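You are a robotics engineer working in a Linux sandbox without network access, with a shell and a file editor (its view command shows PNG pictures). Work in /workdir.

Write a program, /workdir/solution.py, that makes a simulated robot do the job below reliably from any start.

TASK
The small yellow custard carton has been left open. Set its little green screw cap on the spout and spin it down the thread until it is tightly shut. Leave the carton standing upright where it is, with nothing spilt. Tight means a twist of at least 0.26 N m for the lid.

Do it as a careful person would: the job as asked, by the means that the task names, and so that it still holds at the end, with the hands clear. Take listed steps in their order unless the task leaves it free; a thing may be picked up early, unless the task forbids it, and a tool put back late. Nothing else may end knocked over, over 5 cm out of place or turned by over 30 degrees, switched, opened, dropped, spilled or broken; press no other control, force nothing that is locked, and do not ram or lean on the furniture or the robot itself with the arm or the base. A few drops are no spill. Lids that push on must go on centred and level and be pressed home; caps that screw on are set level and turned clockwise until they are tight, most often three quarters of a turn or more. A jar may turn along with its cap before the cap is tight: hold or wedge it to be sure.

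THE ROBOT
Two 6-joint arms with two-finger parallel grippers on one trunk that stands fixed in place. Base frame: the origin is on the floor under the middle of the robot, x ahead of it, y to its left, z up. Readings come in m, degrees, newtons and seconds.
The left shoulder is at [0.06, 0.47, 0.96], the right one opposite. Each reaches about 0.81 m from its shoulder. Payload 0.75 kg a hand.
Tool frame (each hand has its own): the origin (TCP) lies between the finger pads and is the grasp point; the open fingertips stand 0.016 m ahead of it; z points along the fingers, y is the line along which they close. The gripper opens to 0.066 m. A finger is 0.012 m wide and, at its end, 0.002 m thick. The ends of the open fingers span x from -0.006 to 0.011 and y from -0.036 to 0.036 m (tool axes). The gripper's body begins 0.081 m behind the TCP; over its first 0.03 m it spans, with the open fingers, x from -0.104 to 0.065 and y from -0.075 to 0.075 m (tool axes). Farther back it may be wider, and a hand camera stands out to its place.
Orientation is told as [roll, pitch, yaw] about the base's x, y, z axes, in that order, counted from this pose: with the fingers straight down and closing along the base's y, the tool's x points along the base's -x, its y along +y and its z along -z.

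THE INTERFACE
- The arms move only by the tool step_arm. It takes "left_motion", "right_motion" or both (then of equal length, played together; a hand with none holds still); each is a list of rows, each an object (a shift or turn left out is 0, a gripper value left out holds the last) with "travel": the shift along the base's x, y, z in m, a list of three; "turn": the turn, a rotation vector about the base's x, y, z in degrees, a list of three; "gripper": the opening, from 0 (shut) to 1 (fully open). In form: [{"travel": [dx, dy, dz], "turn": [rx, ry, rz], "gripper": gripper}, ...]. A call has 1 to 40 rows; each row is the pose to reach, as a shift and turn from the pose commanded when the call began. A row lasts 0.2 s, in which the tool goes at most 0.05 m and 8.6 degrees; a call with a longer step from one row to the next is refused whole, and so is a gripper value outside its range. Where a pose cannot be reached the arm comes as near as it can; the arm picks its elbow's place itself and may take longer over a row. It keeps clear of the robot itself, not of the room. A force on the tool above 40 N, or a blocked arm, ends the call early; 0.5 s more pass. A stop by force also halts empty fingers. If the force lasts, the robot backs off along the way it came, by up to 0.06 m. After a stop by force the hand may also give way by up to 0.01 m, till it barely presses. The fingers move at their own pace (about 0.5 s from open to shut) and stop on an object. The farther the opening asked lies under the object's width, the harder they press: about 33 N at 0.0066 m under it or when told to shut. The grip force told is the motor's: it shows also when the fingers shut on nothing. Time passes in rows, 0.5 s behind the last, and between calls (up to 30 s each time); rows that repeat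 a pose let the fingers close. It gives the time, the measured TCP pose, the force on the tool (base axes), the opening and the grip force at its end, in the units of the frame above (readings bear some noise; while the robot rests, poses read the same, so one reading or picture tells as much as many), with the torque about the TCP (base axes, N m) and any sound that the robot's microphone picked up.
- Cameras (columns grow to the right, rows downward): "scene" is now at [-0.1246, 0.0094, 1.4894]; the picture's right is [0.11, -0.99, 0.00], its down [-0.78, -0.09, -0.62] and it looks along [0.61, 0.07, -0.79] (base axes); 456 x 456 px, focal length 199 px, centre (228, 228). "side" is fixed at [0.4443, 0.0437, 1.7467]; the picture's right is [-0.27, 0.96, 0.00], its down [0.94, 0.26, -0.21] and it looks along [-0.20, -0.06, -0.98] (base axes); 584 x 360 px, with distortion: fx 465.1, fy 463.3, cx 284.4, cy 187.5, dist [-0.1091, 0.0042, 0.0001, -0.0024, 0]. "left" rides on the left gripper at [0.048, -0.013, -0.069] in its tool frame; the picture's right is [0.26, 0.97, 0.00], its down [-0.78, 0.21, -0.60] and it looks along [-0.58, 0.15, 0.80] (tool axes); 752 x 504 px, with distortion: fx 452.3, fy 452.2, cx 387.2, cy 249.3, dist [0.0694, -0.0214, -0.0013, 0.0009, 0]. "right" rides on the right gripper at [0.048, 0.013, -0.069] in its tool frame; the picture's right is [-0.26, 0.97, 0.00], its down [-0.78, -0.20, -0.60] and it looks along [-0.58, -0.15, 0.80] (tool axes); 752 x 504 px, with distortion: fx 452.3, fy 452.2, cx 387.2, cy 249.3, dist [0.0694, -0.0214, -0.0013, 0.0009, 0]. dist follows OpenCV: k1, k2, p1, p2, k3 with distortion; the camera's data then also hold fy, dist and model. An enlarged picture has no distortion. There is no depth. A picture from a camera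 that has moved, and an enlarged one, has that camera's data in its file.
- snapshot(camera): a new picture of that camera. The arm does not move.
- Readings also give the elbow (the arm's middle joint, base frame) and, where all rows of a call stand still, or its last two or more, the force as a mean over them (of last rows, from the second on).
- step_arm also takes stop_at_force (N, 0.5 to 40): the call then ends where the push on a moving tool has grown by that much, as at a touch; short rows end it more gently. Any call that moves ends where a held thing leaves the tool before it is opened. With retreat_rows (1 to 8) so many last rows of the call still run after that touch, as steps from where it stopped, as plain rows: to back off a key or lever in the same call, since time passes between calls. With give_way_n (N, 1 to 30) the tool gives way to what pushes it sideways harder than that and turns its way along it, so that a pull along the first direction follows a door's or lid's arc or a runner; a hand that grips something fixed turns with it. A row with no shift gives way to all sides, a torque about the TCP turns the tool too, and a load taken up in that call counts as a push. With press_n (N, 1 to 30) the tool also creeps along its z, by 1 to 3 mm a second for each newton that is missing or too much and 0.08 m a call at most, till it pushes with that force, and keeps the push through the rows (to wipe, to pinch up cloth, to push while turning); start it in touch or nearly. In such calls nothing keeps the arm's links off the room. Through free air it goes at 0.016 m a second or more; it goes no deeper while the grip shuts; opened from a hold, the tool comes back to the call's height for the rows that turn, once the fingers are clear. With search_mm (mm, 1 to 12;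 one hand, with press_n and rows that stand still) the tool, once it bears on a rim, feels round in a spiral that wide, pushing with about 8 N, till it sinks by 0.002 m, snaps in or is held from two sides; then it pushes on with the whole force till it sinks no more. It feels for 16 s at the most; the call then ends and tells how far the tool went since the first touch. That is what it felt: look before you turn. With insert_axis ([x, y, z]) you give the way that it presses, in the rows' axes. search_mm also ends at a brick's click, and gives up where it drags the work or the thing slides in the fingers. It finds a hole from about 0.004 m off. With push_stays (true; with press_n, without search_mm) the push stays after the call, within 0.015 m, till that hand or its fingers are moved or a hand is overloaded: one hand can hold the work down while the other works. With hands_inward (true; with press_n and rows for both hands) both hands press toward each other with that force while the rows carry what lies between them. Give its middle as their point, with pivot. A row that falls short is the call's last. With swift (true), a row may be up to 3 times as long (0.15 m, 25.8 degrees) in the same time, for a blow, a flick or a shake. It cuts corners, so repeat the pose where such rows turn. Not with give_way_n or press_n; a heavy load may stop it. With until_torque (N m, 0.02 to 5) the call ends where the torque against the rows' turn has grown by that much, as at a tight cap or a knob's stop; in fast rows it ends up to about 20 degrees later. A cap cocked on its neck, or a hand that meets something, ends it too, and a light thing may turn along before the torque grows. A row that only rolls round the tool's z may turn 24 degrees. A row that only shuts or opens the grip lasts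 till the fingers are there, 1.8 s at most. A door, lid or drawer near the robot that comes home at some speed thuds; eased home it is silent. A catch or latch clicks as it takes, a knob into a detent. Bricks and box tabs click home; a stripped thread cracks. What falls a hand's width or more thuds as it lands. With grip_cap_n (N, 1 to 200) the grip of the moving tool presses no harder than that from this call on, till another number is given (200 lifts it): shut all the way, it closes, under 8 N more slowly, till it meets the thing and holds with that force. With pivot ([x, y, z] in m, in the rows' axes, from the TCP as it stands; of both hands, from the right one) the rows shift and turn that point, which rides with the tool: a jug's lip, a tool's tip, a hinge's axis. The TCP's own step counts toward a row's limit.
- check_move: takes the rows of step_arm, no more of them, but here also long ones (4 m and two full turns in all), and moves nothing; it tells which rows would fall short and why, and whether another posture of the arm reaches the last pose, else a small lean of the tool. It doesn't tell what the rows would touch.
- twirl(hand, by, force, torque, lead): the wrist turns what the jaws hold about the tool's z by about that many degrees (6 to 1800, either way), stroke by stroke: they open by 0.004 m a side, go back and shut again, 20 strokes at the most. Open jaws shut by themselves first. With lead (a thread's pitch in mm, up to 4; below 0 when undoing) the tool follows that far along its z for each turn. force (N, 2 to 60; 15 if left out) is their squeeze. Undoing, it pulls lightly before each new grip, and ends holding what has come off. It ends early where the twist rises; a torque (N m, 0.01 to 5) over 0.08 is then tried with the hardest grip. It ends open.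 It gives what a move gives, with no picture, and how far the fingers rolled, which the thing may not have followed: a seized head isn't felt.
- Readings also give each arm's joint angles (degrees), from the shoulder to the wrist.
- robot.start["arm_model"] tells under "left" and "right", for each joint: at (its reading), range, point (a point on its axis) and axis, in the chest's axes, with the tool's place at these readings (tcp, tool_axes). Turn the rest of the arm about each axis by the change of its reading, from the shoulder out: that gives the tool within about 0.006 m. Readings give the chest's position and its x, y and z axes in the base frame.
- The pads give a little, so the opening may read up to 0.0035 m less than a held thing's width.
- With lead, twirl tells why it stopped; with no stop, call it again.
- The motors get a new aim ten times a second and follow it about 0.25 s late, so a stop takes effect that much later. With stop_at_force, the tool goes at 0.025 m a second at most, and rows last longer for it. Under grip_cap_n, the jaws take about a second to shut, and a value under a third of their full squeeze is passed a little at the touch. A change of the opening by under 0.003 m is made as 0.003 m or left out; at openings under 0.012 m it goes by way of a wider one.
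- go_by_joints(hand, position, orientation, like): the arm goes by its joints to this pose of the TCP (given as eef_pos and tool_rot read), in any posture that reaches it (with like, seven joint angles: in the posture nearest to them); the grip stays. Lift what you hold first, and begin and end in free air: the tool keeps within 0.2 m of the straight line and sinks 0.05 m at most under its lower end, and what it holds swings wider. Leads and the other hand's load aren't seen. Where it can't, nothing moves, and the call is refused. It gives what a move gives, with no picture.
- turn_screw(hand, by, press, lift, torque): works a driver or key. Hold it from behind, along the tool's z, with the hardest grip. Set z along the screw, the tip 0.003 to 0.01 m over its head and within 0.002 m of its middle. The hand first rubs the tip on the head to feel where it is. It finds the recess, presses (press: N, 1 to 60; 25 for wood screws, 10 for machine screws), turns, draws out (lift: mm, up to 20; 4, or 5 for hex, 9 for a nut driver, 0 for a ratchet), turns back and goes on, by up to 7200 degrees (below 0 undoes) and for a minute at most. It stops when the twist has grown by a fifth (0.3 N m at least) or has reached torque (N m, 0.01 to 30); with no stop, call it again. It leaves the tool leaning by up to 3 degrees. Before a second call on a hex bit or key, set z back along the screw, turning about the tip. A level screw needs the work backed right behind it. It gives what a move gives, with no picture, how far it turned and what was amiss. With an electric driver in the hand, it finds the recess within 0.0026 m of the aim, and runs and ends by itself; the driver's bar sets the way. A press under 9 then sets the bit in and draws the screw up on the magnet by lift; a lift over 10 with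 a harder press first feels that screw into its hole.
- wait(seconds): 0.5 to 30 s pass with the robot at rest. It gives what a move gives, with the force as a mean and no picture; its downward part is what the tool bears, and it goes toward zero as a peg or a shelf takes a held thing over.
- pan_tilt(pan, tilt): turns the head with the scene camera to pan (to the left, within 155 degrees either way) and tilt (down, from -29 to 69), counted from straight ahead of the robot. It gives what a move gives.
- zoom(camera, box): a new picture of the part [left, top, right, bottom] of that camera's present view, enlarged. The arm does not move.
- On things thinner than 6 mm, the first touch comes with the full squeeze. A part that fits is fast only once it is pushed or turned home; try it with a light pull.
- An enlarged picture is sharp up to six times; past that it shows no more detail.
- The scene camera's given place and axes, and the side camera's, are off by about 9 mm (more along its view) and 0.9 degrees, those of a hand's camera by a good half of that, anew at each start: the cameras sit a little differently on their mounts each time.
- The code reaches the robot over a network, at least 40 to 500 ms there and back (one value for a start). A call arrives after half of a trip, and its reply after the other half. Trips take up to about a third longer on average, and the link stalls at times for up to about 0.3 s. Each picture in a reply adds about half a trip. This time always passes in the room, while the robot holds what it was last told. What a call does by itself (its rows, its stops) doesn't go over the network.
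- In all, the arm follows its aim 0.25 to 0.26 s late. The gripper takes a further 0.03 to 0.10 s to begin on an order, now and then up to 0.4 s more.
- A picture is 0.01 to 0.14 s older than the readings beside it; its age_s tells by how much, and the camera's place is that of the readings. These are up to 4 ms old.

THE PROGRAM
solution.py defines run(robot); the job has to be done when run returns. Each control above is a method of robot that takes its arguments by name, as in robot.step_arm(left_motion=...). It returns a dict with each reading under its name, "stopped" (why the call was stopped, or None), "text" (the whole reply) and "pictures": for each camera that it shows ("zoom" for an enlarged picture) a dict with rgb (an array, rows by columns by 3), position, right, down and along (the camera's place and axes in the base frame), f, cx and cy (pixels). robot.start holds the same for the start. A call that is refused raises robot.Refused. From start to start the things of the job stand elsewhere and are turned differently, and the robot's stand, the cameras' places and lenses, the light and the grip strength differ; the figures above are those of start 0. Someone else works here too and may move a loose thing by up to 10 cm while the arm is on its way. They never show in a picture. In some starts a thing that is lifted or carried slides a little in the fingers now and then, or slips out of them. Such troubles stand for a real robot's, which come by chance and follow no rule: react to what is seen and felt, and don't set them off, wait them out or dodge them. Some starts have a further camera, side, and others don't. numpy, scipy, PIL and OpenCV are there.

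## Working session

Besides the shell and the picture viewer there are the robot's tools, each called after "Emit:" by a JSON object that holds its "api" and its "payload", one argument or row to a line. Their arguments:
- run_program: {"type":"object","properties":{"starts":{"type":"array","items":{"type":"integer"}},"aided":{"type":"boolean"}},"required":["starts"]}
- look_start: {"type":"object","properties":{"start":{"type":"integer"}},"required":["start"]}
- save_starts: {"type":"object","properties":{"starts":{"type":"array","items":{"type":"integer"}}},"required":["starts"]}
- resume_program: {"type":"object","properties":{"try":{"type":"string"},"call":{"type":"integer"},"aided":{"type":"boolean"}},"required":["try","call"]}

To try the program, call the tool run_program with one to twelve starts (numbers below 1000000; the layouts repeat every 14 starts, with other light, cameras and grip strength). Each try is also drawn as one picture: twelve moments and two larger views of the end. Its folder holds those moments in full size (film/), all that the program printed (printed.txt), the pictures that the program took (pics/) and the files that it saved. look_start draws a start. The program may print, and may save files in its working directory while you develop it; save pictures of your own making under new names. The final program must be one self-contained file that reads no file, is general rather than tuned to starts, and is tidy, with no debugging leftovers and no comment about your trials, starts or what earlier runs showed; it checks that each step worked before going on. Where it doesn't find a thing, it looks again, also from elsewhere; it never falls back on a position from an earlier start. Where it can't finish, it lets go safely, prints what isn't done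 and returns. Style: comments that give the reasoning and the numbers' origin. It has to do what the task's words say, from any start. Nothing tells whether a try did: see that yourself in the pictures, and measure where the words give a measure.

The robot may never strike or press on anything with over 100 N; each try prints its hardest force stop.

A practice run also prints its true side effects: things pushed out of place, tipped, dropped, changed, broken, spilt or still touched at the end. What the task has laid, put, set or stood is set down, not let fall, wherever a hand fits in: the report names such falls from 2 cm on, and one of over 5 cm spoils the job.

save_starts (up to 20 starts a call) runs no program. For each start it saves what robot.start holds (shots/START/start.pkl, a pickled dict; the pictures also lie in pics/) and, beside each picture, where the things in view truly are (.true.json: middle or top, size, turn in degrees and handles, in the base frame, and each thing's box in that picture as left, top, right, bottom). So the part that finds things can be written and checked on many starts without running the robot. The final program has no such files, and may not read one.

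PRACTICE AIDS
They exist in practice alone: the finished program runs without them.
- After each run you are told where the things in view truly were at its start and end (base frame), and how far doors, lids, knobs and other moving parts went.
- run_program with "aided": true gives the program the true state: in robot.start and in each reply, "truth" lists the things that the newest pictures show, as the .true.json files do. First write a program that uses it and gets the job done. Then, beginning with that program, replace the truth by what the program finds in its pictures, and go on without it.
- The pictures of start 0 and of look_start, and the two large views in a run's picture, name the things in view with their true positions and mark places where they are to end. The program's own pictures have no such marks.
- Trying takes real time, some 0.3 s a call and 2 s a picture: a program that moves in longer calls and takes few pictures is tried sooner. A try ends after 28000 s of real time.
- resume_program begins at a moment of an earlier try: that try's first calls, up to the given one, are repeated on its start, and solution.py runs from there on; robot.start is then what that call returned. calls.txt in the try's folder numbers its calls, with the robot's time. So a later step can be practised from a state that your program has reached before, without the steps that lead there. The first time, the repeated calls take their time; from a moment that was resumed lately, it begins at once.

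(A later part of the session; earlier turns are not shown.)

```bash
cd /workdir; ls; cat build.sh; wc -l src/*.py; cat src/4_job.py
```

```text
__pycache__
an1.py
an10.py
an11.py
an12.py
an13.py
an14.py
an15.py
an16.py
an17.py
an18.py
an19.py
an2.py
an20.py
an3.py
an4.py
an5.py
an6.py
an7.py
an8.py
an9.py
build.sh
collect.py
data
e1.py
e2.py
e3.py
e4.py
e5.py
e6.py
ed.py
ev.py
ev1.py
ev2.py
exp.sh
exp014.py
exp028.py
lib.py
near.py
pics
proto.py
replay.py
runs
scenario.txt
sheet.py
shots
show.py
solution.py
src
start0
state.pkl
state10.pkl
state7.pkl
state9.pkl
sumry.py
t_a.py
t_cal.py
t_cal2.py
t_cp.py
t_ct.py
t_ct2.py
t_ct3.py
t_ct4.py
t_flap.py
t_fr.py
t_fr2.py
t_hold.py
t_ls.py
t_moved.py
t_plan.py
t_set.py
t_slide.py
t_sp.py
t_turn.py
t_tw.py
t_tw2.py
v
vis.py
vis_old.py
#!/bin/bash
cd /workdir
if [ "$1" = final ]; then cat src/[1-4]_*.py > solution.py; else cat src/[1-4]_*.py src/9_dev.py > solution.py; fi
python3 -m py_compile solution.py && wc -l solution.py
  447 src/1_see.py
  194 src/2_arm.py
  161 src/3_plan.py
  538 src/4_job.py
   73 src/9_dev.py
 1413 total


# ---------------------------------------------------------------- the job

# A fit is believed from this quality on, which lies between what true and false fits reach.
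# Less of the white spout shows than of the cap.
SURE, SURE_SPOUT = 0.5, 0.45
# The pictures tell the cap's depth to 0.5 mm.
ON_THREAD, SNUG = SEATED - 0.0012, DOWN - 0.0007
TIGHT = 0.26  # N m


def in_work_area(place):
    return 0.25 < place[0] < 0.72 and abs(place[1]) < 0.5


def holds_cap(arm):
    return abs(arm.gap - 2 * CAP_RADIUS) < 0.004


class Job:
    def __init__(self, robot):
        self.robot = robot
        left, right = self.arms = [Arm(robot, 'left'), Arm(robot, 'right')]
        left.other, right.other = right, left
        self.carton = self.cap = None  # as the last survey found them
        self.carrier = self.held = self.lean = None  # the arm with the loose cap, and how it has it
        self.turner = self.holder = None  # the arms that are at the cap and at the carton
        self.capped, self.depth, self.yaw = None, 0.0, 0.0  # as the turning hand last saw them
        self.home = None  # the carton before any stroke, as that hand saw it
        self.drag = 0.35  # N m: the least twist read in a stroke, which is the wrist's own friction
        self.seated = self.tight = False

    # ------------------------------------------------------------ getting about

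    def travel(self, arm, pose, opening=None):
        """Go to a pose by way of the free air over the carton."""
        self.rise(arm)
        arm.move(np.r_[pose[0][:2], max(pose[0][2], TRAVEL_HEIGHT)], pose[1], opening=opening)
        if pose[0][2] < TRAVEL_HEIGHT:
            self.check_carton_stayed()
            arm.move(*pose)

    def rise(self, arm):
        if arm.place[2] < TRAVEL_HEIGHT - 0.015:
            arm.move(*backed_off(arm.pose), step=0.012)
        if arm.place[2] < TRAVEL_HEIGHT - 0.015:
            arm.move(np.r_[arm.place[:2], TRAVEL_HEIGHT], arm.axes)

    def park(self, arm, heading=-20):
        """Wait at the side, out of the head camera's way."""
        pose = np.array([0.3, 0.42 * arm.side, 1.12]), orient(heading * arm.side, 25)
        if arm is self.holder:
            arm.grip(1.0)
            arm.move(*backed_off(arm.pose, 0.06), step=0.012)
            arm.move(arm.place - 0.08 * arm.axes[:, 2] + 0.08 * UP, arm.axes)
            arm.go_by_joints(*pose)
            self.holder = None
        elif norm(pose[0] - arm.place) > 0.02 or norm(turn_vector(pose[1] @ arm.axes.T)) > 5:
            if arm is not self.carrier and arm.gap < 0.04:
                arm.grip(CAP_OPENING)
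            self.rise(arm)
            arm.move(*pose, step=0.03)

    def clear_away(self):
        self.turner = None
        for arm in sorted(self.arms, key=lambda arm: arm is self.holder):
            self.park(arm)

    def get_ready(self):
        self.clear_away()
        for arm in self.arms:
            for heading in (-20, -65, 5, -45):
                if arm.calibration < 0.8:  # against a dark background the fit is poorer
                    self.park(arm, heading)
                    arm.calibrate()
            if arm.calibration < SURE:
                raise Trouble(f'the {arm.hand} camera does not show its fingers')

    # ------------------------------------------------------------ finding things

    def overview(self, camera):
        return View(self.robot.snapshot(camera=camera)['pictures'][camera])

    def overviews(self):
        """Cameras to search with, each time from another point of view."""
        yield 'scene'
        if 'side' in self.robot.start['pictures']:
            yield 'side'
        self.robot.pan_tilt(pan=0, tilt=45)
        yield 'scene'
        for arm in self.arms:  # from the sides, the hands see behind the carton
            for heading in (-55, -80):
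                arm.move(np.array([0.42, 0.3 * arm.side, 1.11]), orient(heading * arm.side, 15))
                yield arm.hand
            self.park(arm)

    def enlarged(self, camera, view, place):
        """A view of the 28 cm about a place."""
        size = np.minimum(np.full(2, int(280 * view.pixels_per_mm(place))), view.size)
        box = box_about(view.project(place), size, view.size)
        return View(self.robot.zoom(camera=camera, box=box)['pictures']['zoom'])

    def find_carton(self, camera, view):
        tried = []
        for pixel, _ in view.patches(YELLOW):
            middle = view.at_height(pixel, RIM_HEIGHT - 0.04)
            if in_work_area(middle) and len(tried) < 3 and all(norm(middle - t) > 0.06 for t in tried):
                tried.append(middle)
                close = self.enlarged(camera, view, middle)
                fit = close.locate_carton(middle + 0.04 * UP, 0.06)
                if fit.quality > SURE:  # at this range, height tells distance better than size
                    return standing(close.at_height(close.project(fit.place), RIM_HEIGHT), fit.yaw)
        return None

    def find_cap(self, view):
        for pixel, area in view.patches(GREEN):
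            height = RIM_HEIGHT - DOWN  # it may be on the carton
            if norm((view.at_height(pixel, height) - self.carton.place)[:2]) > 0.04:
                height = COUNTER
            place = view.at_height(pixel, height + CAP_HEIGHT / 2)
            if in_work_area(place) and area < (50 * view.pixels_per_mm(place)) ** 2:
                return standing(place - CAP_HEIGHT / 2 * UP)
        return None

    def survey(self, with_cap):
        self.clear_away()
        self.carton = self.cap = None
        for camera in self.overviews():
            view = self.overview(camera)
            self.carton = self.carton or self.find_carton(camera, view)
            if self.carton and with_cap:
                self.cap = self.find_cap(view)
            if self.carton and (self.cap or not with_cap):
                return
        raise Trouble('the cap is not in sight' if self.carton else 'the carton is not in sight')

    def check_carton_stayed(self):
        """The arm may hide the carton, but whatever shows of it must be in the old place."""
        view = self.overview('scene')
        for pixel, _ in view.patches(YELLOW)[:1]:
            shifts = [norm((view.at_height(pixel, height) - self.carton.place)[:2])
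                      for height in np.linspace(COUNTER, RIM_HEIGHT, 8)]
            if 0.04 < min(shifts) < 0.2:
                raise Trouble('the carton has been moved')

    def looks(self, arm, point, reach):
        """A hand's views of a point, each with how far round it to search.

        Its picture ends 2 cm under the fingers' line, which a step back mends; a held cap may
        hide the point, which a step up mends.
        """
        yield arm.look(point), reach
        place, axes = arm.pose
        carton = self.carton if point[2] < RIM_HEIGHT - 0.06 else None
        for back, up in ((0.015, 0.0), (0.03, 0.0), (0.0, 0.015)):
            pose = place - back * level(heading_of(axes[:, 2])) + up * UP, axes
            if room(arm, [pose], carton) > 0.005:
                arm.settle(*pose, 0.003)
            yield arm.look(point), reach + 0.012

    # ------------------------------------------------------------ setting the cap on

    def see_cap(self, arm, guess, reach):
        for view, reach in self.looks(arm, guess.place, reach):
            cap = view.locate(cap_outline, guess.place, guess.axis, reach)
            if cap.quality > SURE:
                return cap
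        raise Trouble('the cap is not where it was')

    def take_cap(self, arm, cap, heading, lean):
        """From hovering, get the fingers round the cap to within 2 mm, and shut them."""
        for _ in range(5):
            arm.settle(*cap_grasp(cap, heading, lean), 0.0013)
            cap = cap._replace(place=self.see_cap(arm, cap, 0.008).place)
            if norm(cap_grasp(cap, heading, lean)[0] - arm.place) < 0.002:
                arm.grip(0.0)
                if holds_cap(arm):
                    return cap
                break
        raise Trouble('the fingers do not get hold of the cap')

    def carried(self):
        """The place and axis of the cap in the fingers."""
        place, axes = self.carrier.pose
        return place + axes @ self.held[0], axes @ self.held[1]

    def note_held(self, cap):
        self.held = (cap.place - self.carrier.place) @ self.carrier.axes, cap.axis @ self.carrier.axes

    def see_held(self, view, slack=5.0):
        """The cap in the fingers, where it may have slid, or tipped by some degrees of slack."""
        if not holds_cap(self.carrier):
            raise Trouble('the cap is not in the fingers')
        cap = view.locate(cap_outline, *self.carried(), 0.008, slack)
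        if cap.quality < SURE:
            raise Trouble('the cap does not show clearly in the fingers')
        self.note_held(cap)
        return cap

    def pick(self, arm, grasp):
        _, heading, lean = grasp
        self.travel(arm, backed_off(cap_grasp(self.cap, heading, lean)), CAP_OPENING)
        cap = self.see_cap(arm, self.cap, 0.035)
        arm.settle(*cap_grasp(cap, heading, lean, HOVER), 0.003, step=0.012)
        cap = self.take_cap(arm, self.see_cap(arm, cap, 0.012), heading, lean)
        self.carrier, self.lean = arm, lean
        self.note_held(cap)
        arm.move(arm.place + 0.015 * UP, arm.axes, step=0.008)
        self.see_held(arm.look(self.carried()[0]))

    def carrying_pose(self, goal, rise, heading=None):
        """The tool's pose that has the held cap square over goal."""
        axes = self.carrier.axes if heading is None else orient(heading, self.lean)
        axes = swing(axes @ self.held[1], goal.axis) @ axes
        return goal.place + rise * goal.axis - axes @ self.held[0], axes

    def set_down(self, spot):
        arm = self.carrier
        heading = plan_grasp(arm, spot, self.lean, self.carton).heading
        self.travel(arm, backed_off(self.carrying_pose(spot, 0.0, heading)))
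        arm.settle(*self.carrying_pose(spot, 0.014), 0.003, step=0.012)
        for _ in range(2):
            arm.press(-UP)
        arm.grip(CAP_OPENING)
        self.carrier = None

    def free_spots(self):
        """Places on the counter before and beside the carton, 4 cm or more from its edge."""
        spots = [np.r_[self.carton.place[:2], COUNTER] + distance * level(heading)
                 for distance in (0.14, 0.18) for heading in (180, 210, 150, 240, 120, 270, 90)]
        return [standing(spot) for spot in spots if spot[0] > 0.345 and abs(spot[1]) < 0.25]

    def fetch_cap(self):
        margin, arm, grasp = plan_carry(self.arms, self.cap, self.carton, self.carton)
        if margin < 0.02:
            # The arm that reaches the spout finds the carton in its way: bring the cap round first.
            plans = [(plan_carry(self.arms, self.cap, spot, self.carton),
                      plan_carry(self.arms, spot, self.carton, self.carton)[0], spot)
                     for spot in self.free_spots()]
            there, onward, spot = max(plans, key=lambda plan: min(plan[0][0], plan[1]))
            if min(there[0], onward) > margin + 0.005:
                self.pick(*there[1:])
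                self.set_down(spot)
                self.survey(with_cap=True)
                margin, arm, grasp = plan_carry(self.arms, self.cap, self.carton, self.carton)
        if margin < 0.005:
            raise Trouble('no arm can take the cap to the spout')
        self.pick(arm, grasp)

    def see_spout(self, guess, reach, slack=5.0):
        for view, reach in self.looks(self.carrier, (guess.place + self.carried()[0]) / 2, reach):
            view.hide_cap(self.see_held(view, slack))
            spout = view.locate(spout_outline, guess.place, guess.axis, reach)
            if spout.quality > SURE_SPOUT:
                return spout
        raise Trouble('the spout is not where it was')

    def seat_cap(self):
        """The cap has under 1 mm of play on the spout, less than the arm's scatter. So it is
        aimed at the middle again and again, sliding lightly on the rim, till it sinks."""
        arm, spout = self.carrier, self.carton
        heading = plan_grasp(arm, spout, self.lean).heading
        self.travel(arm, backed_off(self.carrying_pose(spout, 0.0, heading)))
        spout = self.see_spout(spout, 0.035)
        arm.move(*self.carrying_pose(spout, 0.016), step=0.012)
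        for _ in range(5):
            spout = self.see_spout(spout, 0.012)
            arm.settle(*self.carrying_pose(spout, 0.007), 0.0015)
            spout = self.see_spout(spout, 0.008, 0.2)  # this close, it misleads about the cap's tilt
            arm.settle(*self.carrying_pose(spout, 0.003), 0.001)
            seat = self.carrying_pose(spout, -SEATED)
            for _ in range(6):
                arm.move(*seat, step=0.002, push=-1.0 * spout.axis)
                sunk = (arm.place - seat[0]) @ spout.axis < 0.001
                if sunk:
                    break
            # A cap that has caught the thread would lift the carton, so in doubt it is let go.
            place, axis = self.carried()
            cap, depth = arm.look(place).locate_capped(place, axis, 0.006)
            if depth > ON_THREAD if cap.quality > SURE else sunk:
                arm.grip(CAP_OPENING)
                self.carrier, self.turner, self.capped = None, arm, spout._replace(place=place)
                self.hover(heading, self.lean)
                return
            arm.move(arm.place + 0.012 * spout.axis, arm.axes, step=0.004)
        raise Trouble('the cap does not go onto the spout')

    def cap_is_on(self):
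        """Whether the cap that the survey found sits on the thread already."""
        if self.cap.place[2] < RIM_HEIGHT - 0.03:
            return False
        with suppress(Trouble):
            self.come_to_cap()
            if self.depth > ON_THREAD:
                return True
        self.survey(with_cap=True)
        return False

    def put_cap_on(self):
        if self.carrier and not holds_cap(self.carrier):
            self.carrier = None
        self.survey(with_cap=not self.carrier)
        if not self.carrier and not self.cap_is_on():
            self.fetch_cap()
        if self.carrier:
            self.seat_cap()
        if self.depth < ON_THREAD:
            raise Trouble('the cap did not stay level on the spout')
        self.seated = True
        print(f'The cap sits {1e3 * self.depth:.1f} mm deep on the spout.')

    # ------------------------------------------------------------ screwing it down

    def hover(self, heading, lean):
        """Bring the open fingers over the cap from this side, and measure cap and carton."""
        arm, guess = self.turner, self.capped
        low = (cap_grasp(guess, heading, lean, HOVER)[0] - arm.place) @ guess.axis
        if low > 0.005:
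            arm.move(arm.place + low * guess.axis, arm.axes, step=0.006)
        for rise in (HOVER, HOVER, HOVER + 0.006, HOVER - 0.003):
            arm.settle(*cap_grasp(guess, heading, lean, rise), 0.004)
            view = arm.look(guess.place)
            cap, depth = view.locate_capped(guess.place, guess.axis, 0.014)
            if cap.quality > SURE:
                view.hide_cap(cap)
                yaw = view.carton_yaw(cap.place + depth * cap.axis, cap.axis)
                self.yaw += wrap(yaw - self.yaw, 180)
                self.capped, self.depth = cap, depth
                return cap
            guess = self.see_cap(arm, guess, 0.02)  # the spout may be cut off by the picture's edge
        raise Trouble('the cap does not show on the spout')

    def bearing(self):
        """The turning hand's heading and lean."""
        fingers = self.turner.axes[:, 2] @ upright(self.capped.axis)
        return np.array([heading_of(fingers), angle_between(fingers, -UP)])

    def hover_round(self, heading, lean):
        """Hover round the cap to this side. Gives the cap as seen on the way, turned to each heading.

        The arm's error changes by up to 0.4 mm a degree, so it looks every 25 degrees or so.
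        """
        start = self.bearing()
        count = max(1, int(np.ceil((np.abs([heading, lean] - start).max() - 5) / 22)))
        seen = [(self.capped.place, upright(self.capped.axis, start[0]))]
        for bearing in np.linspace(start, [heading, lean], count + 1)[1:]:
            cap = self.hover(*bearing)
            seen.append((cap.place, upright(cap.axis, bearing[0])))
        return seen

    def carton_seen(self):
        return standing([*self.capped.place[:2], RIM_HEIGHT], self.yaw)

    def nearer_arm(self):
        return min(self.arms, key=lambda arm: norm(self.carton.place - arm.shoulder))

    def come_to_cap(self):
        """Bring the nearer arm over the capped spout that the last survey found."""
        self.turner, self.capped = self.nearer_arm(), self.carton
        lean = self.next_stroke().lean
        heading = plan_grasp(self.turner, self.capped, lean).heading
        self.travel(self.turner, backed_off(cap_grasp(self.capped, heading, lean)), CAP_OPENING)
        self.capped = self.see_cap(self.turner, self.capped, 0.035)
        self.hover(heading, lean)

    def be_at_cap(self):
        if self.turner is not self.nearer_arm():
            before = self.carton_seen()
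            self.survey(with_cap=False)
            self.come_to_cap()
            now = self.carton_seen()
            if self.home and norm(now.place - before.place) > 0.03:  # someone has given it a new place
                self.home = standing(now.place, self.home.yaw + wrap(now.yaw - before.yaw, 180))
        self.home = self.home or self.carton_seen()

    def next_stroke(self):
        carton, other_hand = self.carton_seen(), None
        if self.holder:  # the carton tells better than that arm's readings where its hand is
            heading = heading_of(self.holder.axes[:, 2])
            heading += wrap(self.yaw - heading, 180)
            other_hand = balls(carton_grasp(carton, heading), 1.0)
        stroke = plan_stroke(self.turner, carton, other_hand)
        if not stroke:
            raise Trouble('there is no room to turn the cap')
        return stroke

    def turn_cap(self, first, last, lean, press=5):
        """One stroke from heading first to heading last, pressing (N) to follow the thread.
        Gives the twist (N m) felt at its end."""
        arm = self.turner
        if np.abs(self.bearing() - [last, lean]).max() > 5:
            self.hover_round(last, lean)
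        arc = self.hover_round(first, lean)[::-1]
        cap = self.take_cap(arm, self.capped, first, lean)
        arc[0] = cap.place, arc[0][1]
        if not self.holder and self.depth > SNUG:
            # A free carton wanders as it turns. Up to 1 cm a stroke it can be led back without tipping.
            stray = (self.home.place - arc[-1][0]) * [1, 1, 0]
            leads = np.linspace(0, min(1, 0.008 / (norm(stray) + 1e-9)), len(arc))
            arc = [(place + lead * stray, axes) for (place, axes), lead in zip(arc, leads)]
        frames = [frame for ends in zip(arc, arc[1:]) for frame in line(*ends, 1, 4)]
        grip = (arm.place - cap.place) @ arc[0][1], arc[0][1].T @ arm.axes
        arm.follow([(place + R @ grip[0], R @ grip[1]) for place, R in frames],
                   push=-press * cap.axis, rest=2)
        twist = abs(arm.torque @ cap.axis)
        self.drag = min(self.drag, twist)
        arm.follow([arm.pose], rest=0)  # or the hand would drop as the fingers open
        arm.grip(CAP_OPENING)
        self.capped = Fit(1.0, *arc[-1])
        self.hover(last, lean)
        return twist - self.drag

    def turn_into_reach(self):
        """The heading from which the other hand can hold the carton. Where there is none yet,
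        screw on without it: once the cap is snug, the carton turns along."""
        for _ in range(10):
            carton = self.carton_seen()
            for needed in range(0, 180, 10):
                turned = standing(carton.place, carton.yaw - needed)
                heading = plan_hold(self.turner.other, self.turner, turned)
                if heading is not None:
                    break
            else:
                raise Trouble('the other hand does not reach the carton')
            if not needed:
                return heading
            first, last, lean = self.next_stroke()
            loose = 360 * max(SNUG - self.depth, 0) / PITCH
            self.turn_cap(min(first, last + loose + needed + 15), last, lean)
        raise Trouble('the carton does not turn to where it can be held')

    def hold_carton(self, heading):
        arm, carton = self.turner.other, self.carton_seen()
        first, last, lean = plan_stroke(self.turner, carton, balls(carton_grasp(carton, heading), 1.0))
        self.hover_round(last if self.turner.side > 0 else first, lean)  # as far off as can be
        arm.grip(1.0)
        place, axes = carton_grasp(carton, heading, 0.15)
        self.holder = arm
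        arm.go_by_joints(place + 0.08 * UP, axes)
        # A level hand truly lies up to 5 cm and 8 degrees from its readings, so it comes in by sight.
        for back, reach in ((0.11, 0.07), (0.05, 0.025), (0.0, 0.012)):
            for lower in (0.0, 0.008, -0.008):
                place, axes = carton_grasp(carton, heading, back)
                arm.settle(place - lower * UP, axes, 0.003, step=0.012)
                fit = arm.snapshot().locate_label(carton, reach)
                if fit.quality > SURE:
                    carton = fit
                    break
            else:
                raise Trouble('the carton does not show to the holding hand')
        place, axes = carton_grasp(carton, heading)
        arm.settle(place, axes, 0.0013)
        if norm(place - arm.place) > 0.006:
            raise Trouble('the holding hand does not get astride the carton')
        arm.grip(0.0, force=20)  # enough for twice the twist, and easy on the card
        if abs(arm.gap - 2 * CARTON_HALF[1]) > 0.008:
            raise Trouble('the fingers missed the carton')
        self.hover(*self.bearing())  # the grip may have shifted it

    def tighten(self):
        """Turn on with the carton held until the cap is down, and the fingers slip round it.

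        A snug cap has 63 degrees to go, or 108 if the picture errs; the rest is the arms' give.
        """
        self.be_at_cap()
        self.hold_carton(self.turn_into_reach())
        held_at, past_snug = self.yaw, 0
        for _ in range(14):
            first, last, lean = self.next_stroke()
            past_snug = past_snug + first - last if self.depth > SNUG else 0
            twist = self.turn_cap(first, last, lean)
            print(f'The cap is {1e3 * self.depth:.1f} mm deep and takes a twist of {twist:.2f} N m.')
            if abs(self.yaw - held_at) > 25:
                raise Trouble('the carton turns in the fingers')
            if past_snug > 125 and self.depth > SNUG and twist > TIGHT:
                self.tight = True
                return
        raise Trouble('the cap does not get tight')

    def put_back(self):
        """Let go of the carton and turn it back by its cap, which takes a tenth of the cap's twist."""
        if self.holder and self.turner:
            self.park(self.holder)
        self.be_at_cap()
        for _ in range(6):
            first, last, lean = self.next_stroke()
            askew = self.home.yaw - self.yaw
            if abs(askew) < 10:  # the arm's own error makes up to 7 degrees
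                return
            if askew > 0:
                self.turn_cap(max(last, first - askew), first, lean, press=0)
            else:
                self.turn_cap(first, max(last, first + askew), lean, press=0)
        raise Trouble('the carton does not turn back')

    # ------------------------------------------------------------ the whole

    def work(self):
        """Do the steps that are left."""
        if min(arm.calibration for arm in self.arms) < SURE:
            self.get_ready()
        if not self.seated:
            self.put_cap_on()
        if not self.tight:
            self.tighten()
        self.leave()

    def leave(self):
        if self.carrier and holds_cap(self.carrier):
            self.survey(with_cap=False)
            self.set_down(max(self.free_spots(), key=lambda spot: plan_grasp(
                self.carrier, spot, self.lean, self.carton).room))
        if self.home:
            self.put_back()
        self.clear_away()

    def attempt(self, step, tries):
        for _ in range(tries):
            try:
                step()
                return True
            except (Trouble, self.robot.Refused) as trouble:
                print(f'Trouble: {trouble}.')
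                self.turner = None  # whatever comes next begins with a fresh look
        return False


def run(robot):
    job = Job(robot)
    if job.attempt(job.work, 8):
        print('The carton is tightly shut.')
        return
    if not job.attempt(job.leave, 1):
        job.attempt(job.clear_away, 2)
        print('Not done: things may not stand as they stood.')
    if not job.tight:
        print('Not done: the cap is', 'not known to be tight.' if job.seated else 'not on the spout.')
```

```bash
cd /workdir; python3 near.py 029 2>&1 | head -80; for d in runs/029_start*; do echo $d; grep -h "twist" $d/printed.txt | sed 's/The cap is //; s/ mm deep and takes a twist of /:/; s/ N m.//' | tr '\n' ' '; echo; done
```

```text
7000 L0 192 calls; minq {'carton': (0.8, 0), 'cap': (0.75, 0), 'spout': (0.68, 0), 'capped': (0.51, 0), 'label': (0.71, 0)} spoutlooks 3 hz [1020, 1021, 1022] tiltspan 2.2 gaps [] bigerr [] 
     7.5/.49 7.6/.61
7015 L1 252 calls; minq {'carton': (0.69, 0), 'cap': (0.87, 0), 'spout': (0.72, 0), 'capped': (0.57, 0), 'label': (0.71, 0)} spoutlooks 3 hz [1021, 1022, 1022] tiltspan 3.2 gaps [] bigerr [] 
     7.6/.49 7.6/.39 7.6/.53
7030 L2 147 calls; minq {'carton': (0.63, 0), 'cap': (0.89, 0), 'spout': (0.74, 0), 'capped': (0.61, 0), 'label': (0.87, 0)} spoutlooks 3 hz [1045, 1048, 1043] tiltspan 3.5 gaps [] bigerr [] 
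     6.3/.00 7.0/.01 7.5/.35 7.6/.48
7045 L3 195 calls; minq {'carton': (0.6, 0), 'cap': (0.79, 0), 'spout': (0.83, 0), 'capped': (0.52, 0), 'label': (0.81, 0)} spoutlooks 5 hz [1036, 1035, 1033] tiltspan 2.5 gaps [] bigerr [] 
     6.8/.00 7.5/.38 7.6/.44
7060 L4 150 calls; minq {'carton': (0.76, 0), 'cap': (0.76, 0), 'spout': (0.75, 0), 'capped': (0.61, 0), 'label': (0.77, 0)} spoutlooks 3 hz [1036, 1035, 1034] tiltspan 2.3 gaps [] bigerr [] 
     6.3/.01 6.8/.00 7.6/.50 7.5/.42
7075 L5 202 calls; minq {'carton': (0.58, 0), 'cap': (0.9, 0), 'spout': (0.69, 0), 'capped': (0.57, 0), 'label': (0.97, 0)} spoutlooks 3 hz [1024, 1023, 1023] tiltspan 2.2 gaps [] bigerr [] 
     7.6/.54 7.6/.50
7090 L6 163 calls; minq {'carton': (0.75, 0), 'cap': (0.76, 0), 'spout': (0.77, 0), 'capped': (0.58, 0), 'label': (0.8, 0)} spoutlooks 3 hz [1017, 1018, 1018] tiltspan 2.2 gaps [] bigerr [] 
     7.3/.08 7.5/.31
7105 L7 216 calls; minq {'carton': (0.73, 0), 'cap': (0.81, 0), 'spout': (0.78, 0), 'capped': (0.58, 0), 'label': (0.74, 0)} spoutlooks 3 hz [1030, 1030, 1029] tiltspan 3.0 gaps [25.1] bigerr [] 
     7.7/.40 7.6/.65
7120 L8 219 calls; minq {'carton': (0.69, 0), 'cap': (0.85, 0), 'spout': (0.7, 0), 'capped': (0.58, 0), 'label': (0.97, 0)} spoutlooks 3 hz [1039, 1038, 1036] tiltspan 2.0 gaps [] bigerr [] 
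     7.6/.53 7.5/.49
7135 L9 196 calls; minq {'carton': (0.7, 0), 'cap': (0.79, 0), 'spout': (0.67, 0), 'capped': (0.6, 0), 'label': (0.8, 0)} spoutlooks 3 hz [1025, 1025, 1026] tiltspan 4.7 gaps [] bigerr [] 
     6.0/.06 6.8/.07 7.5/.40 7.5/.64
7150 L10 162 calls; minq {'carton': (0.75, 0), 'cap': (0.74, 0), 'spout': (0.8, 0), 'capped': (0.66, 0), 'label': (0.95, 0)} spoutlooks 3 hz [1021, 1022, 1023] tiltspan 0.9 gaps [] bigerr [] 
     6.4/.03 7.0/.06 7.5/.42 7.5/.48
7165 L11 222 calls; minq {'carton': (0.69, 0), 'cap': (0.7, 0), 'spout': (0.77, 0), 'capped': (0.67, 0), 'label': (0.74, 0)} spoutlooks 3 hz [1037, 1036, 1034] tiltspan 3.9 gaps [] bigerr [] 
     7.6/.51 7.6/.60
runs/029_start7000
7.5:0.49 7.6:0.61 
runs/029_start7015
7.6:0.49 7.6:0.39 7.6:0.53 
runs/029_start7030
5.6:0.00 6.3:0.00 7.0:0.01 7.5:0.35 7.6:0.48 
runs/029_start7045
6.8:0.00 7.5:0.38 7.6:0.44 
runs/029_start7060
5.4:0.00 6.3:0.01 6.8:0.00 7.6:0.50 7.5:0.42 
runs/029_start7075
7.6:0.54 7.6:0.50 
runs/029_start7090
7.3:0.08 7.5:0.31 
runs/029_start7105
7.7:0.40 7.6:0.65 
runs/029_start7120
7.6:0.53 7.5:0.49 
runs/029_start7135
6.0:0.06 6.8:0.07 7.5:0.40 7.5:0.64 
runs/029_start7150
5.5:0.00 6.4:0.03 7.0:0.06 7.5:0.42 7.5:0.48 
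runs/029_start7165
7.6:0.51 7.6:0.60 
```

```bash
cd /workdir; cat src/1_see.py
```

```text
"""Screw the green cap onto the open custard carton.

The head camera finds carton and cap. One hand sets the cap on the spout under its own
camera and screws it down in strokes, while the other holds the carton against the twist.
The spout lies beyond the reach of an upright tool, so the turning hand leans, and each
stroke is an arc of the whole hand about the spout.

Lengths are in metres and angles in degrees, unless a name says otherwise.
"""
from collections import namedtuple
from contextlib import suppress

import cv2
import numpy as np
from scipy.ndimage import map_coordinates
from scipy.spatial.transform import Rotation


class Trouble(Exception):
    """A step did not work out."""


# ---------------------------------------------------------------- geometry

UP = np.array([0.0, 0.0, 1.0])
FINGERS_DOWN = np.diag([-1.0, 1.0, -1.0])  # the tool's axes when it reads [0, 0, 0]
norm = np.linalg.norm


def unit(v):
    return np.asarray(v, float) / norm(v)


def level(heading):
    """The level direction with this heading."""
    return np.array([np.cos(np.radians(heading)), np.sin(np.radians(heading)), 0.0])


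def heading_of(v):
    return np.degrees(np.arctan2(v[1], v[0]))


def wrap(angle, period=360):
    return (angle + period / 2) % period - period / 2


def turn(vector):
    return cv2.Rodrigues(np.radians(vector))[0]


def turn_vector(R):
    return Rotation.from_matrix(R).as_rotvec(degrees=True)


def angle_between(a, b):
    return np.degrees(np.arctan2(norm(np.cross(a, b)), a @ b))


def swing(a, b):
    """The shortest turn that takes direction a to direction b."""
    axis = np.cross(a, b)
    return turn(axis / max(norm(axis), 1e-12) * angle_between(a, b))


def upright(axis=UP, yaw=0.0):
    """The axes (columns) of a thing that stands along axis and is turned by yaw."""
    return swing(UP, axis) @ turn(yaw * UP)


def orient(heading, lean, axis=UP):
    """Tool axes with the fingers leaning from straight down toward heading.

    They close level, and the camera hangs on the low side, from where it sees under the cap.
    """
    return upright(axis, heading) @ turn([0.0, -lean, 0.0]) @ FINGERS_DOWN


# ---------------------------------------------------------------- shapes
# All sizes were measured in enlarged hand-camera pictures. An outline is a list of marks on
# the edges that an eye (given in the thing's own axes) sees: point, tangent, kind of edge.
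# The tangents run anticlockwise round the dark, green or yellow side of their edge.

DARK, GREEN, YELLOW, SHARP = range(4)
# Mixes of red, green and blue that rise from a dark or a green side to whatever lies behind it.
MIXES = np.array([[0.33, 0.33, 0.33], [1, -0.5, 0]], np.float32)

# Height and radius along the cap's wall and rounded shoulder, from its lower rim.
CAP_PROFILE = np.array([(0.0, 0.01354), (0.00799, 0.01338), (0.00922, 0.01323),
                        (0.01021, 0.01279), (0.01079, 0.01216), (0.01089, 0.01174)])
CAP_RADIUS, CAP_HEIGHT = CAP_PROFILE[0, 1], CAP_PROFILE[-1, 0]
# Spout and carton are told from the middle of the spout's rim.
BORE, RIM, NECK_FOOT, NECK_HEIGHT = 0.00958, 0.0110, 0.01069, 0.01004
FLANGE, FLANGE_THICKNESS = 0.01629, 0.00106
CARTON_HEIGHT = 0.133
CARTON_HALF = np.array([0.0355, 0.022, 0.061])
CARTON_MIDDLE = (CARTON_HALF[2] - CARTON_HEIGHT) * UP
# Width and height along the white label of a narrow face, clockwise; a folded flap juts into it.
LABEL = np.array([(-0.019, -0.09), (-0.019, -0.0247), (-0.0095, -0.0247), (0.0, -0.0343),
                  (0.0095, -0.0247), (0.019, -0.0247), (0.019, -0.09)])
# How far the cap's rim lies under the spout's: set on the thread, and screwed down.
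SEATED, DOWN = 0.0046, 0.0074
PITCH = 0.004
# The middle of the fingertips' edge in tool axes, and half its length.
TIP, TIP_HALF = np.array([0.003, 0.0, 0.016]), 0.005
# A finger's span in x, and in y from its pad, at two places along z; 0.5 mm is added all round.
FINGER_HULL = (((-0.0025, 0.0085), (-0.0005, 0.002), 0.0165), ((-0.013, 0.015), (0.002, 0.0155), -0.016))

CIRCLE = np.array([level(a) for a in range(0, 360, 6)])
AROUND = np.cross(UP, CIRCLE)


def marks(points, tangents, kind):
    return np.c_[points, np.broadcast_to(tangents, np.shape(points)), np.full(len(points), kind)]


def in_sight(eye, outline, radius, low, high):
    """The marks that a cylinder about the z axis does not hide."""
    points = outline[:, :3]
    rays = (eye - points) / norm(eye - points, axis=1)[:, None]
    way = points[:, None] + np.linspace(0.001, 0.05, 50)[:, None] * rays[:, None]
    inside = (norm(way[..., :2], axis=2) < radius) & (way[..., 2] > low) & (way[..., 2] < high)
    return outline[~inside.any(1)]


def flanks(eye, radius, low, high, kind):
    """The two straight edges of a cylinder about the z axis."""
    half = np.degrees(np.arccos(min(1.0, radius / norm(eye[:2]))))
    heights = np.outer(np.linspace(low, high, 6), UP)
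    return np.concatenate([marks(radius * level(heading_of(eye) + side * half) + heights,
                                 side * UP, kind) for side in (1, -1)])


def cap_outline(eye):
    """The lower rim on the near side, and on the far side where the sight grazes the shoulder."""
    wall = CAP_PROFILE[:, 1, None] * CIRCLE[:, None] + np.outer(CAP_PROFILE[:, 0], UP)
    outward = ((eye - wall) * CIRCLE[:, None]).sum(2)
    grazed = np.arctan2(eye[2] - wall[..., 2], -outward).argmin(1)
    points = wall[np.arange(len(wall)), np.where(outward[:, 0] > 0, 0, grazed)]
    return np.r_[marks(points, AROUND, GREEN), flanks(eye, 0.01346, 0.0015, 0.008, GREEN)]


def spout_outline(eye):
    def ring(radius, height, kind=SHARP):
        return marks(radius * CIRCLE + height * UP, AROUND, kind)

    near = CIRCLE @ level(heading_of(eye))
    return np.r_[ring(BORE, 0, DARK), ring(RIM, 0), ring(NECK_FOOT, -NECK_HEIGHT)[near > 0.25],
                 in_sight(eye, ring(FLANGE, -NECK_HEIGHT), RIM + 0.001, -NECK_HEIGHT, 0.001),
                 ring(FLANGE, -NECK_HEIGHT - FLANGE_THICKNESS)[near > 0.6],
                 flanks(eye, (RIM + NECK_FOOT) / 2, 0.001 - NECK_HEIGHT, -0.001, SHARP)]


def capped_outline(depth):
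    """The cap, and what shows of the spout when the cap sits that deep on it."""
    def outline(eye):
        spout = spout_outline(eye - depth * UP)
        spout[:, 2] += depth
        below = in_sight(eye, spout[spout[:, 2] < 0], CAP_RADIUS + 0.0003, 0, CAP_HEIGHT)
        return np.r_[cap_outline(eye), below]
    return outline


def carton_outline(eye):
    faces = [side * axis for axis in np.eye(3) for side in (1, -1)]
    seen = [(eye - CARTON_MIDDLE - face * CARTON_HALF) @ face > 0 for face in faces]
    edges = []
    for face in np.array(faces)[seen]:
        for neighbour, both in zip(faces, seen):
            along = np.cross(face, neighbour)
            if along.any() and not (both and along.sum() < 0):
                seen_length = 2 * abs(along @ CARTON_HALF) * norm(np.cross(along, unit(eye)))
                steps = np.linspace(-0.92, 0.92, 2 + int(seen_length / 0.004))
                points = CARTON_MIDDLE + (face + neighbour + np.outer(steps, along)) * CARTON_HALF
                edges.append(marks(points, along, SHARP if both else YELLOW))
    return np.concatenate(edges)


def top_outline(eye):
    edges = carton_outline(eye)
    return edges[edges[:, 2] > CARTON_MIDDLE[2] + CARTON_HALF[2] - 0.001]


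def label_outline(eye):
    """The label that faces the eye. Unlike the carton's edges, it is crisp on any background."""
    corners = np.insert(LABEL, 0, CARTON_HALF[0], axis=1) * [np.sign(eye[0]), np.sign(eye[0]), 1]
    return np.concatenate([marks(np.linspace(a, b, 11 + int(norm(b - a) / 0.012))[1:-1],
                                 unit(b - a), YELLOW) for a, b in zip(corners, corners[1:])])


def finger_outline(gap):
    """The last 16 mm of both fingers, which flare from the tips' edge, in tool axes."""
    near, far = TIP + [TIP_HALF, gap / 2, 0], TIP + [-TIP_HALF, gap / 2, 0]
    outer = near + [0, 0.00145, 0]
    lines = ((far + [-0.0053, 0.0013, -0.016], far), (far, near),
             (outer, outer + [0.0033, 0.0067, -0.016]))
    steps = np.linspace(0.15, 0.85, 10)
    outline = np.concatenate([marks((a + np.outer(steps, b - a)) * [1, side, 1],
                                    -side * unit(b - a) * [1, side, 1], DARK)
                              for side in (1, -1) for a, b in lines])
    return lambda eye: outline


# ---------------------------------------------------------------- seeing

class Fit(namedtuple('Fit', 'quality place axes')):
    """A thing's pose. Its quality is the share of the outline's marks that meet an edge."""

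    @property
    def axis(self):
        return self.axes[:, 2]

    @property
    def yaw(self):
        return heading_of(self.axes[:, 0])


def quality_of(fit):
    return fit.quality


def slopes(image, blur):
    return np.gradient(cv2.GaussianBlur(image, (0, 0), blur), axis=(1, 0))


def yellowness(rgb):
    """Unlike wood, yellow holds nearly as much green as red, and hardly any blue."""
    r, g, b = np.moveaxis(cv2.GaussianBlur(rgb, (0, 0), 0.6), 2, 0)
    return (np.minimum(g, r) - 0.5 * r - b) / (g + 20)


def edge_response(kind, gx, gy, nx, ny):
    """How well the edge (gx, gy) in a picture agrees with a mark whose normal is (nx, ny)."""
    if kind == SHARP:  # no side is known, so such edges are kept at twice their angle
        nx, ny = nx * nx - ny * ny, 2 * nx * ny
    return gx * nx + gy * ny - (0.6 if kind == SHARP else 1.0) * np.abs(gx * ny - gy * nx)


class View:
    """A picture without distortion, its camera, and the fitting of outlines to its edges."""

    def __init__(self, picture, shift=0.0):
        self.f, self.centre = float(picture['f']), np.array([picture['cx'], picture['cy']], float)
        self.eye = np.array(picture['position'], float) + shift
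        self.axes = np.array([picture['right'], picture['down'], picture['along']], float)
        rgb = np.asarray(picture['rgb'])
        self.size = np.array(rgb.shape[1::-1])
        if picture.get('dist') is not None:
            lens, plain = (np.array([[self.f, 0, self.centre[0]], [0, fy, self.centre[1]], [0, 0, 1]])
                           for fy in (picture.get('fy', self.f), self.f))
            maps = cv2.initUndistortRectifyMap(lens, np.array(picture['dist'], float), None, plain,
                                               rgb.shape[1::-1], cv2.CV_32FC1)
            rgb = cv2.remap(rgb, *maps, cv2.INTER_LINEAR, borderMode=cv2.BORDER_REPLICATE)
        self.rgb = rgb.astype(np.float32)
        self.hidden = np.zeros(rgb.shape[:2], np.uint8)
        self.shrunk = {}

        gx, gy = slopes(self.rgb, 1.2)
        light = cv2.blur(self.rgb.mean(2), (41, 41)) + 15
        self.edges = [(gx @ mix / light, gy @ mix / light) for mix in MIXES]
        self.edges.append(slopes(-yellowness(self.rgb), 1.0))
        # The glossy carton mirrors the white spout, but softly. A real edge is steeper when
        # looked at finely than widely; the median slope stands for the camera's grain.
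        xx, yy, xy = (gx * gx).sum(2), (gy * gy).sum(2), (gx * gy).sum(2)
        fine = np.sqrt(xx + yy) + 1e-6
        wide = np.sqrt(sum((g * g).sum(2) for g in slopes(self.rgb, 3.5)))
        sharp = np.maximum(fine - 1.2 * wide, 0) / max(np.median(fine), 0.3)
        weight = 0.05 * sharp ** 2 / (sharp ** 2 + 2.25) * (1 + 0.02 * sharp) / fine ** 2
        self.edges.append((weight * (xx - yy), weight * 2 * xy))

    def project(self, points):
        seen = (points - self.eye) @ self.axes.T
        return self.centre + self.f * seen[..., :2] / np.maximum(seen[..., 2:], 1e-3)

    def ray(self, pixel):
        return np.r_[(pixel - self.centre) / self.f, 1] @ self.axes

    def distance(self, point):
        return (point - self.eye) @ self.axes[2]

    def pixels_per_mm(self, point):
        return 1e-3 * self.f / max(self.distance(point), 0.02)

    def at_height(self, pixel, height):
        ray = self.ray(pixel)
        return self.eye + ray * (height - self.eye[2]) / min(ray[2], -1e-3)

    def hide(self, points):
        """Leave out the edges behind the convex thing that has these corners."""
        hull = cv2.convexHull(np.clip(self.project(points), -9999, 9999).astype(np.int32))
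        cv2.fillConvexPoly(self.hidden, hull, 1)
        self.shrunk = {}

    def hide_cap(self, cap):
        hull = np.concatenate([(r + 0.0008) * CIRCLE + z * 1.07 * UP for z, r in CAP_PROFILE])
        self.hide(cap.place + hull @ cap.axes.T)

    def hide_fingers(self, place, axes, gap):
        corners = np.array([(x, gap / 2 + y, z) for xs, ys, z in FINGER_HULL for x in xs for y in ys])
        for side in (1, -1):
            self.hide(place + corners * [1, side, 1] @ axes.T)

    def lay_out(self, outline, place, axes):
        """An outline's marks, with their pixels and normals in the picture."""
        found = outline((self.eye - place) @ axes)
        pixels = self.project(place + found[:, :3] @ axes.T)
        along = self.project(place + (found[:, :3] + 1e-4 * found[:, 3:6]) @ axes.T) - pixels
        along /= norm(along, axis=1)[:, None] + 1e-9
        return found, pixels, np.c_[-along[:, 1], along[:, 0]]

    def search(self, outline, guess, axes, reach, depth_reach, grain):
        """The best place within reach across, and depth_reach along, the line of sight.

        The picture is shrunk to pixels of about grain (mm); each mark then votes for all the
        shifts that put it on an edge. Votes level off, so one strong edge cannot win alone.
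        """
        distance, scale = max(self.distance(guess), 0.02), self.pixels_per_mm(guess)
        shrink = min(1.0, 1 / (grain * scale))
        m = int(1e3 * reach * scale * shrink)
        pad = 2 * m + 2
        if (shrink, m) not in self.shrunk:
            self.shrunk[shrink, m] = [[np.pad(cv2.GaussianBlur(cv2.resize(
                g * (1 - self.hidden) / shrink, None, fx=shrink, fy=shrink,
                interpolation=cv2.INTER_AREA), (0, 0), 0.9), pad) for g in pair]
                for pair in self.edges]
        best = Fit(-1.0, guess, axes)
        # Steps of 2 % in distance keep a thing's edges within about a shrunk pixel.
        steps = int(min(depth_reach / distance, 0.3) / 0.02)
        for farther in np.exp(0.02 * np.arange(-steps, steps + 1)):
            place = self.eye + (guess - self.eye) * farther
            found, pixels, normals = self.lay_out(outline, place, axes)
            votes = np.zeros((2 * m + 1, 2 * m + 1), np.float32)
            corners = np.round((pixels + 0.5) * shrink - 0.5).astype(int) + pad - m
            for (x, y), normal, kind in zip(corners, normals.astype(np.float32),
                                            found[:, 6].astype(int)):
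                gx, gy = (g[y:y + 2 * m + 1, x:x + 2 * m + 1] for g in self.shrunk[shrink, m][kind])
                if min(x, y) >= 0 and gx.shape == votes.shape:
                    votes += 1 - 1 / (1 + np.maximum(edge_response(kind, gx, gy, *normal), 0) / 0.025)
            quality = votes.max() / len(found)
            if quality > best.quality:
                y, x = np.unravel_index(votes.argmax(), votes.shape)
                pixel_size = 1e-3 / shrink / self.pixels_per_mm(place + axes @ found[:, :3].mean(0))
                best = Fit(quality, place + pixel_size * np.array([x - m, y - m]) @ self.axes[:2], axes)
        return best

    def nearest_edges(self, pixels, normals, kinds, width):
        """For each mark: the best edge within width (pixels), whether there is one, and
        whether the mark is in view at all."""
        offsets = np.arange(-width, width + 0.01, 0.5)
        across = pixels[:, None] + offsets[:, None] * normals[:, None]
        g = np.zeros(across.shape[:2])
        for kind in set(kinds.astype(int)):
            these = kinds == kind
            gx, gy = (map_coordinates(e, across[these].T[::-1], order=1).T for e in self.edges[kind])
            g[these] = edge_response(kind, gx, gy, normals[these, :1], normals[these, 1:])
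        inner = g[:, 1:-1]
        peaks = (inner > g[:, :-2]) & (inner >= g[:, 2:]) & (inner > 0.012)
        i = (peaks * np.minimum(inner, 0.1) * (1 - 0.6 * np.abs(offsets[1:-1]) / width)).argmax(1) + 1
        before, top, after = (g[np.arange(len(g)), i + k] for k in (-1, 0, 1))
        offset = offsets[i] + 0.25 * (before - after) / np.minimum(before - 2 * top + after, -1e-6)
        shown = ((pixels > width + 3) & (pixels < self.size - width - 3)).all(1)
        shown &= map_coordinates(self.hidden, pixels.T[::-1], order=0) == 0
        return pixels + offset[:, None] * normals, peaks.any(1) & shown, shown

    def refine(self, outline, place, axes, slack=5.0, widths=(1.2, 0.8, 0.5, 0.4)):
        """Fit a pose to the edges within ever narrower widths (mm) of the marks.

        slack tells by how many degrees the axes given may be off.
        """
        scale, turned = self.pixels_per_mm(place), np.zeros(3)
        for width in widths:
            found, pixels, normals = self.lay_out(outline, place, axes)
            edges, met, shown = self.nearest_edges(pixels, normals, found[:, 6],
                                                   max(2, round(width * scale)))
            # How far (mm) each mark misses its edge, and how that changes per mm and per degree.
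            arms = found[:, :3] @ axes.T
            nudges = [*1e-3 * np.eye(3), *(np.cross(np.radians(axis), arms) for axis in np.eye(3))]
            rates = np.transpose([((self.project(place + arms + 0.01 * nudge) - pixels) * normals).sum(1)
                                  for nudge in nudges]) / 0.01 / scale
            first = misses = np.where(met, ((pixels - edges) * normals).sum(1) / scale, 0)
            stiffness = np.repeat([0.01, width / 4 / slack], 3) ** 2
            for _ in range(10):  # least squares, in which stray edges count ever less
                weighted = rates.T * met / (1 + (misses / max(width / 5, 0.4 / scale)) ** 2)
                step = -np.linalg.solve(weighted @ rates + np.diag(stiffness),
                                        weighted @ first + stiffness * np.r_[0, 0, 0, turned])
                misses = first + rates @ step
            place, axes, turned = place + 1e-3 * step[:3], turn(step[3:]) @ axes, turned + step[3:]
        met &= np.abs(misses) < max(0.4 * width, 0.6 / scale)
        # Cap and spout are judged apart, so that a clear cap cannot vouch for the spout.
        parts = [part for part in (found[:, 6] == GREEN, found[:, 6] != GREEN) if part.any()]
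        shares = [met[part].sum() / max(shown[part].sum(), 30) for part in parts]
        return Fit(np.prod(shares) ** (1 / len(shares)), place, axes)

    def locate(self, outline, guess, axis, reach, slack=5.0):
        """The pose of a small round thing within reach of guess."""
        rough = self.search(outline, guess, upright(axis), reach, reach, 0.4)
        # A tilt of a few degrees makes the search mistake the distance.
        seeds = [self.eye + (rough.place - self.eye) * share for share in (0.92, 0.96, 1, 1.04, 1.08)]
        return max((self.refine(outline, seed, rough.axes, slack) for seed in [guess] + seeds),
                   key=quality_of)

    def locate_carton(self, guess, reach):
        """The carton's pose from afar. The bands are wide for its bulging walls and round corners."""
        rough = max((self.search(carton_outline, guess, upright(UP, yaw), reach, reach, 1.6)
                     for yaw in range(0, 180, 12)), key=quality_of)
        return self.refine(carton_outline, rough.place, rough.axes, 4.0, (5, 3.5, 2.5, 2.5))

    def locate_label(self, guess, reach):
        """The carton's pose from before a narrow face."""
        rough = self.search(label_outline, guess.place, guess.axes, reach, reach, 1.2)
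        return self.refine(label_outline, rough.place, rough.axes, 8.0, (3, 2, 1.2, 0.8))

    def locate_capped(self, guess, axis, reach):
        """The cap on the spout, and how deep it sits."""
        def refined(start, depth, *widths):
            return self.refine(capped_outline(depth), start.place, start.axes, 3.0, widths)

        cap = self.locate(cap_outline, guess, axis, reach, 2.0)
        fits = [(refined(cap, depth, 0.6, 0.4), depth) for depth in np.arange(0, DOWN + 0.001, 0.0005)]
        # In the shade the cap's rim may mislead, so it is also sought together with the flange.
        fits += [(self.locate(capped_outline(depth), guess, axis, reach, 3.0), depth)
                 for depth in np.linspace(SEATED, DOWN, 5)]
        best, depth = max(fits, key=lambda fit: fit[0].quality)
        depths = depth + np.linspace(-0.0004, 0.0004, 9)
        qualities = np.array([refined(best, depth, 0.3).quality for depth in depths])
        depth = np.average(depths, weights=np.maximum(qualities - qualities.max() + 0.08, 0))
        return refined(best, depth, 0.3, 0.3), depth

    def carton_yaw(self, rim, axis):
        """The heading (0 to 180) of the carton's length, from its top's edges round the spout."""
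        yaws = np.arange(0, 180, 3)
        votes = np.array([self.search(top_outline, rim, upright(axis, yaw), 0.001, 0, 0.8).quality
                          for yaw in yaws])
        offsets = wrap(yaws - yaws[votes.argmax()], 180)
        weights = np.maximum(votes - 0.7 * votes.max(), 0) * (np.abs(offsets) < 10) + 1e-12
        return yaws[votes.argmax()] + np.average(offsets, weights=weights)

    def patches(self, kind):
        """Green or yellow patches as (middle pixel, area in pixels), the largest first."""
        r, g, b = np.moveaxis(cv2.GaussianBlur(self.rgb, (0, 0), 0.6), 2, 0)
        if kind == GREEN:
            mask = g - np.maximum(r, b) > 0.12 * (g + 15)
        else:
            mask = (yellowness(self.rgb) > 0.04) & (g > 40)
        mask = cv2.morphologyEx(mask.astype(np.uint8), cv2.MORPH_CLOSE, np.ones((5, 5), np.uint8))
        _, _, stats, _ = cv2.connectedComponentsWithStats(mask)
        found = [(s[:2] + (s[2:4] - 1) / 2, s[4]) for s in stats[1:] if s[4] >= 6]
        return sorted(found, key=lambda patch: -patch[1])
```

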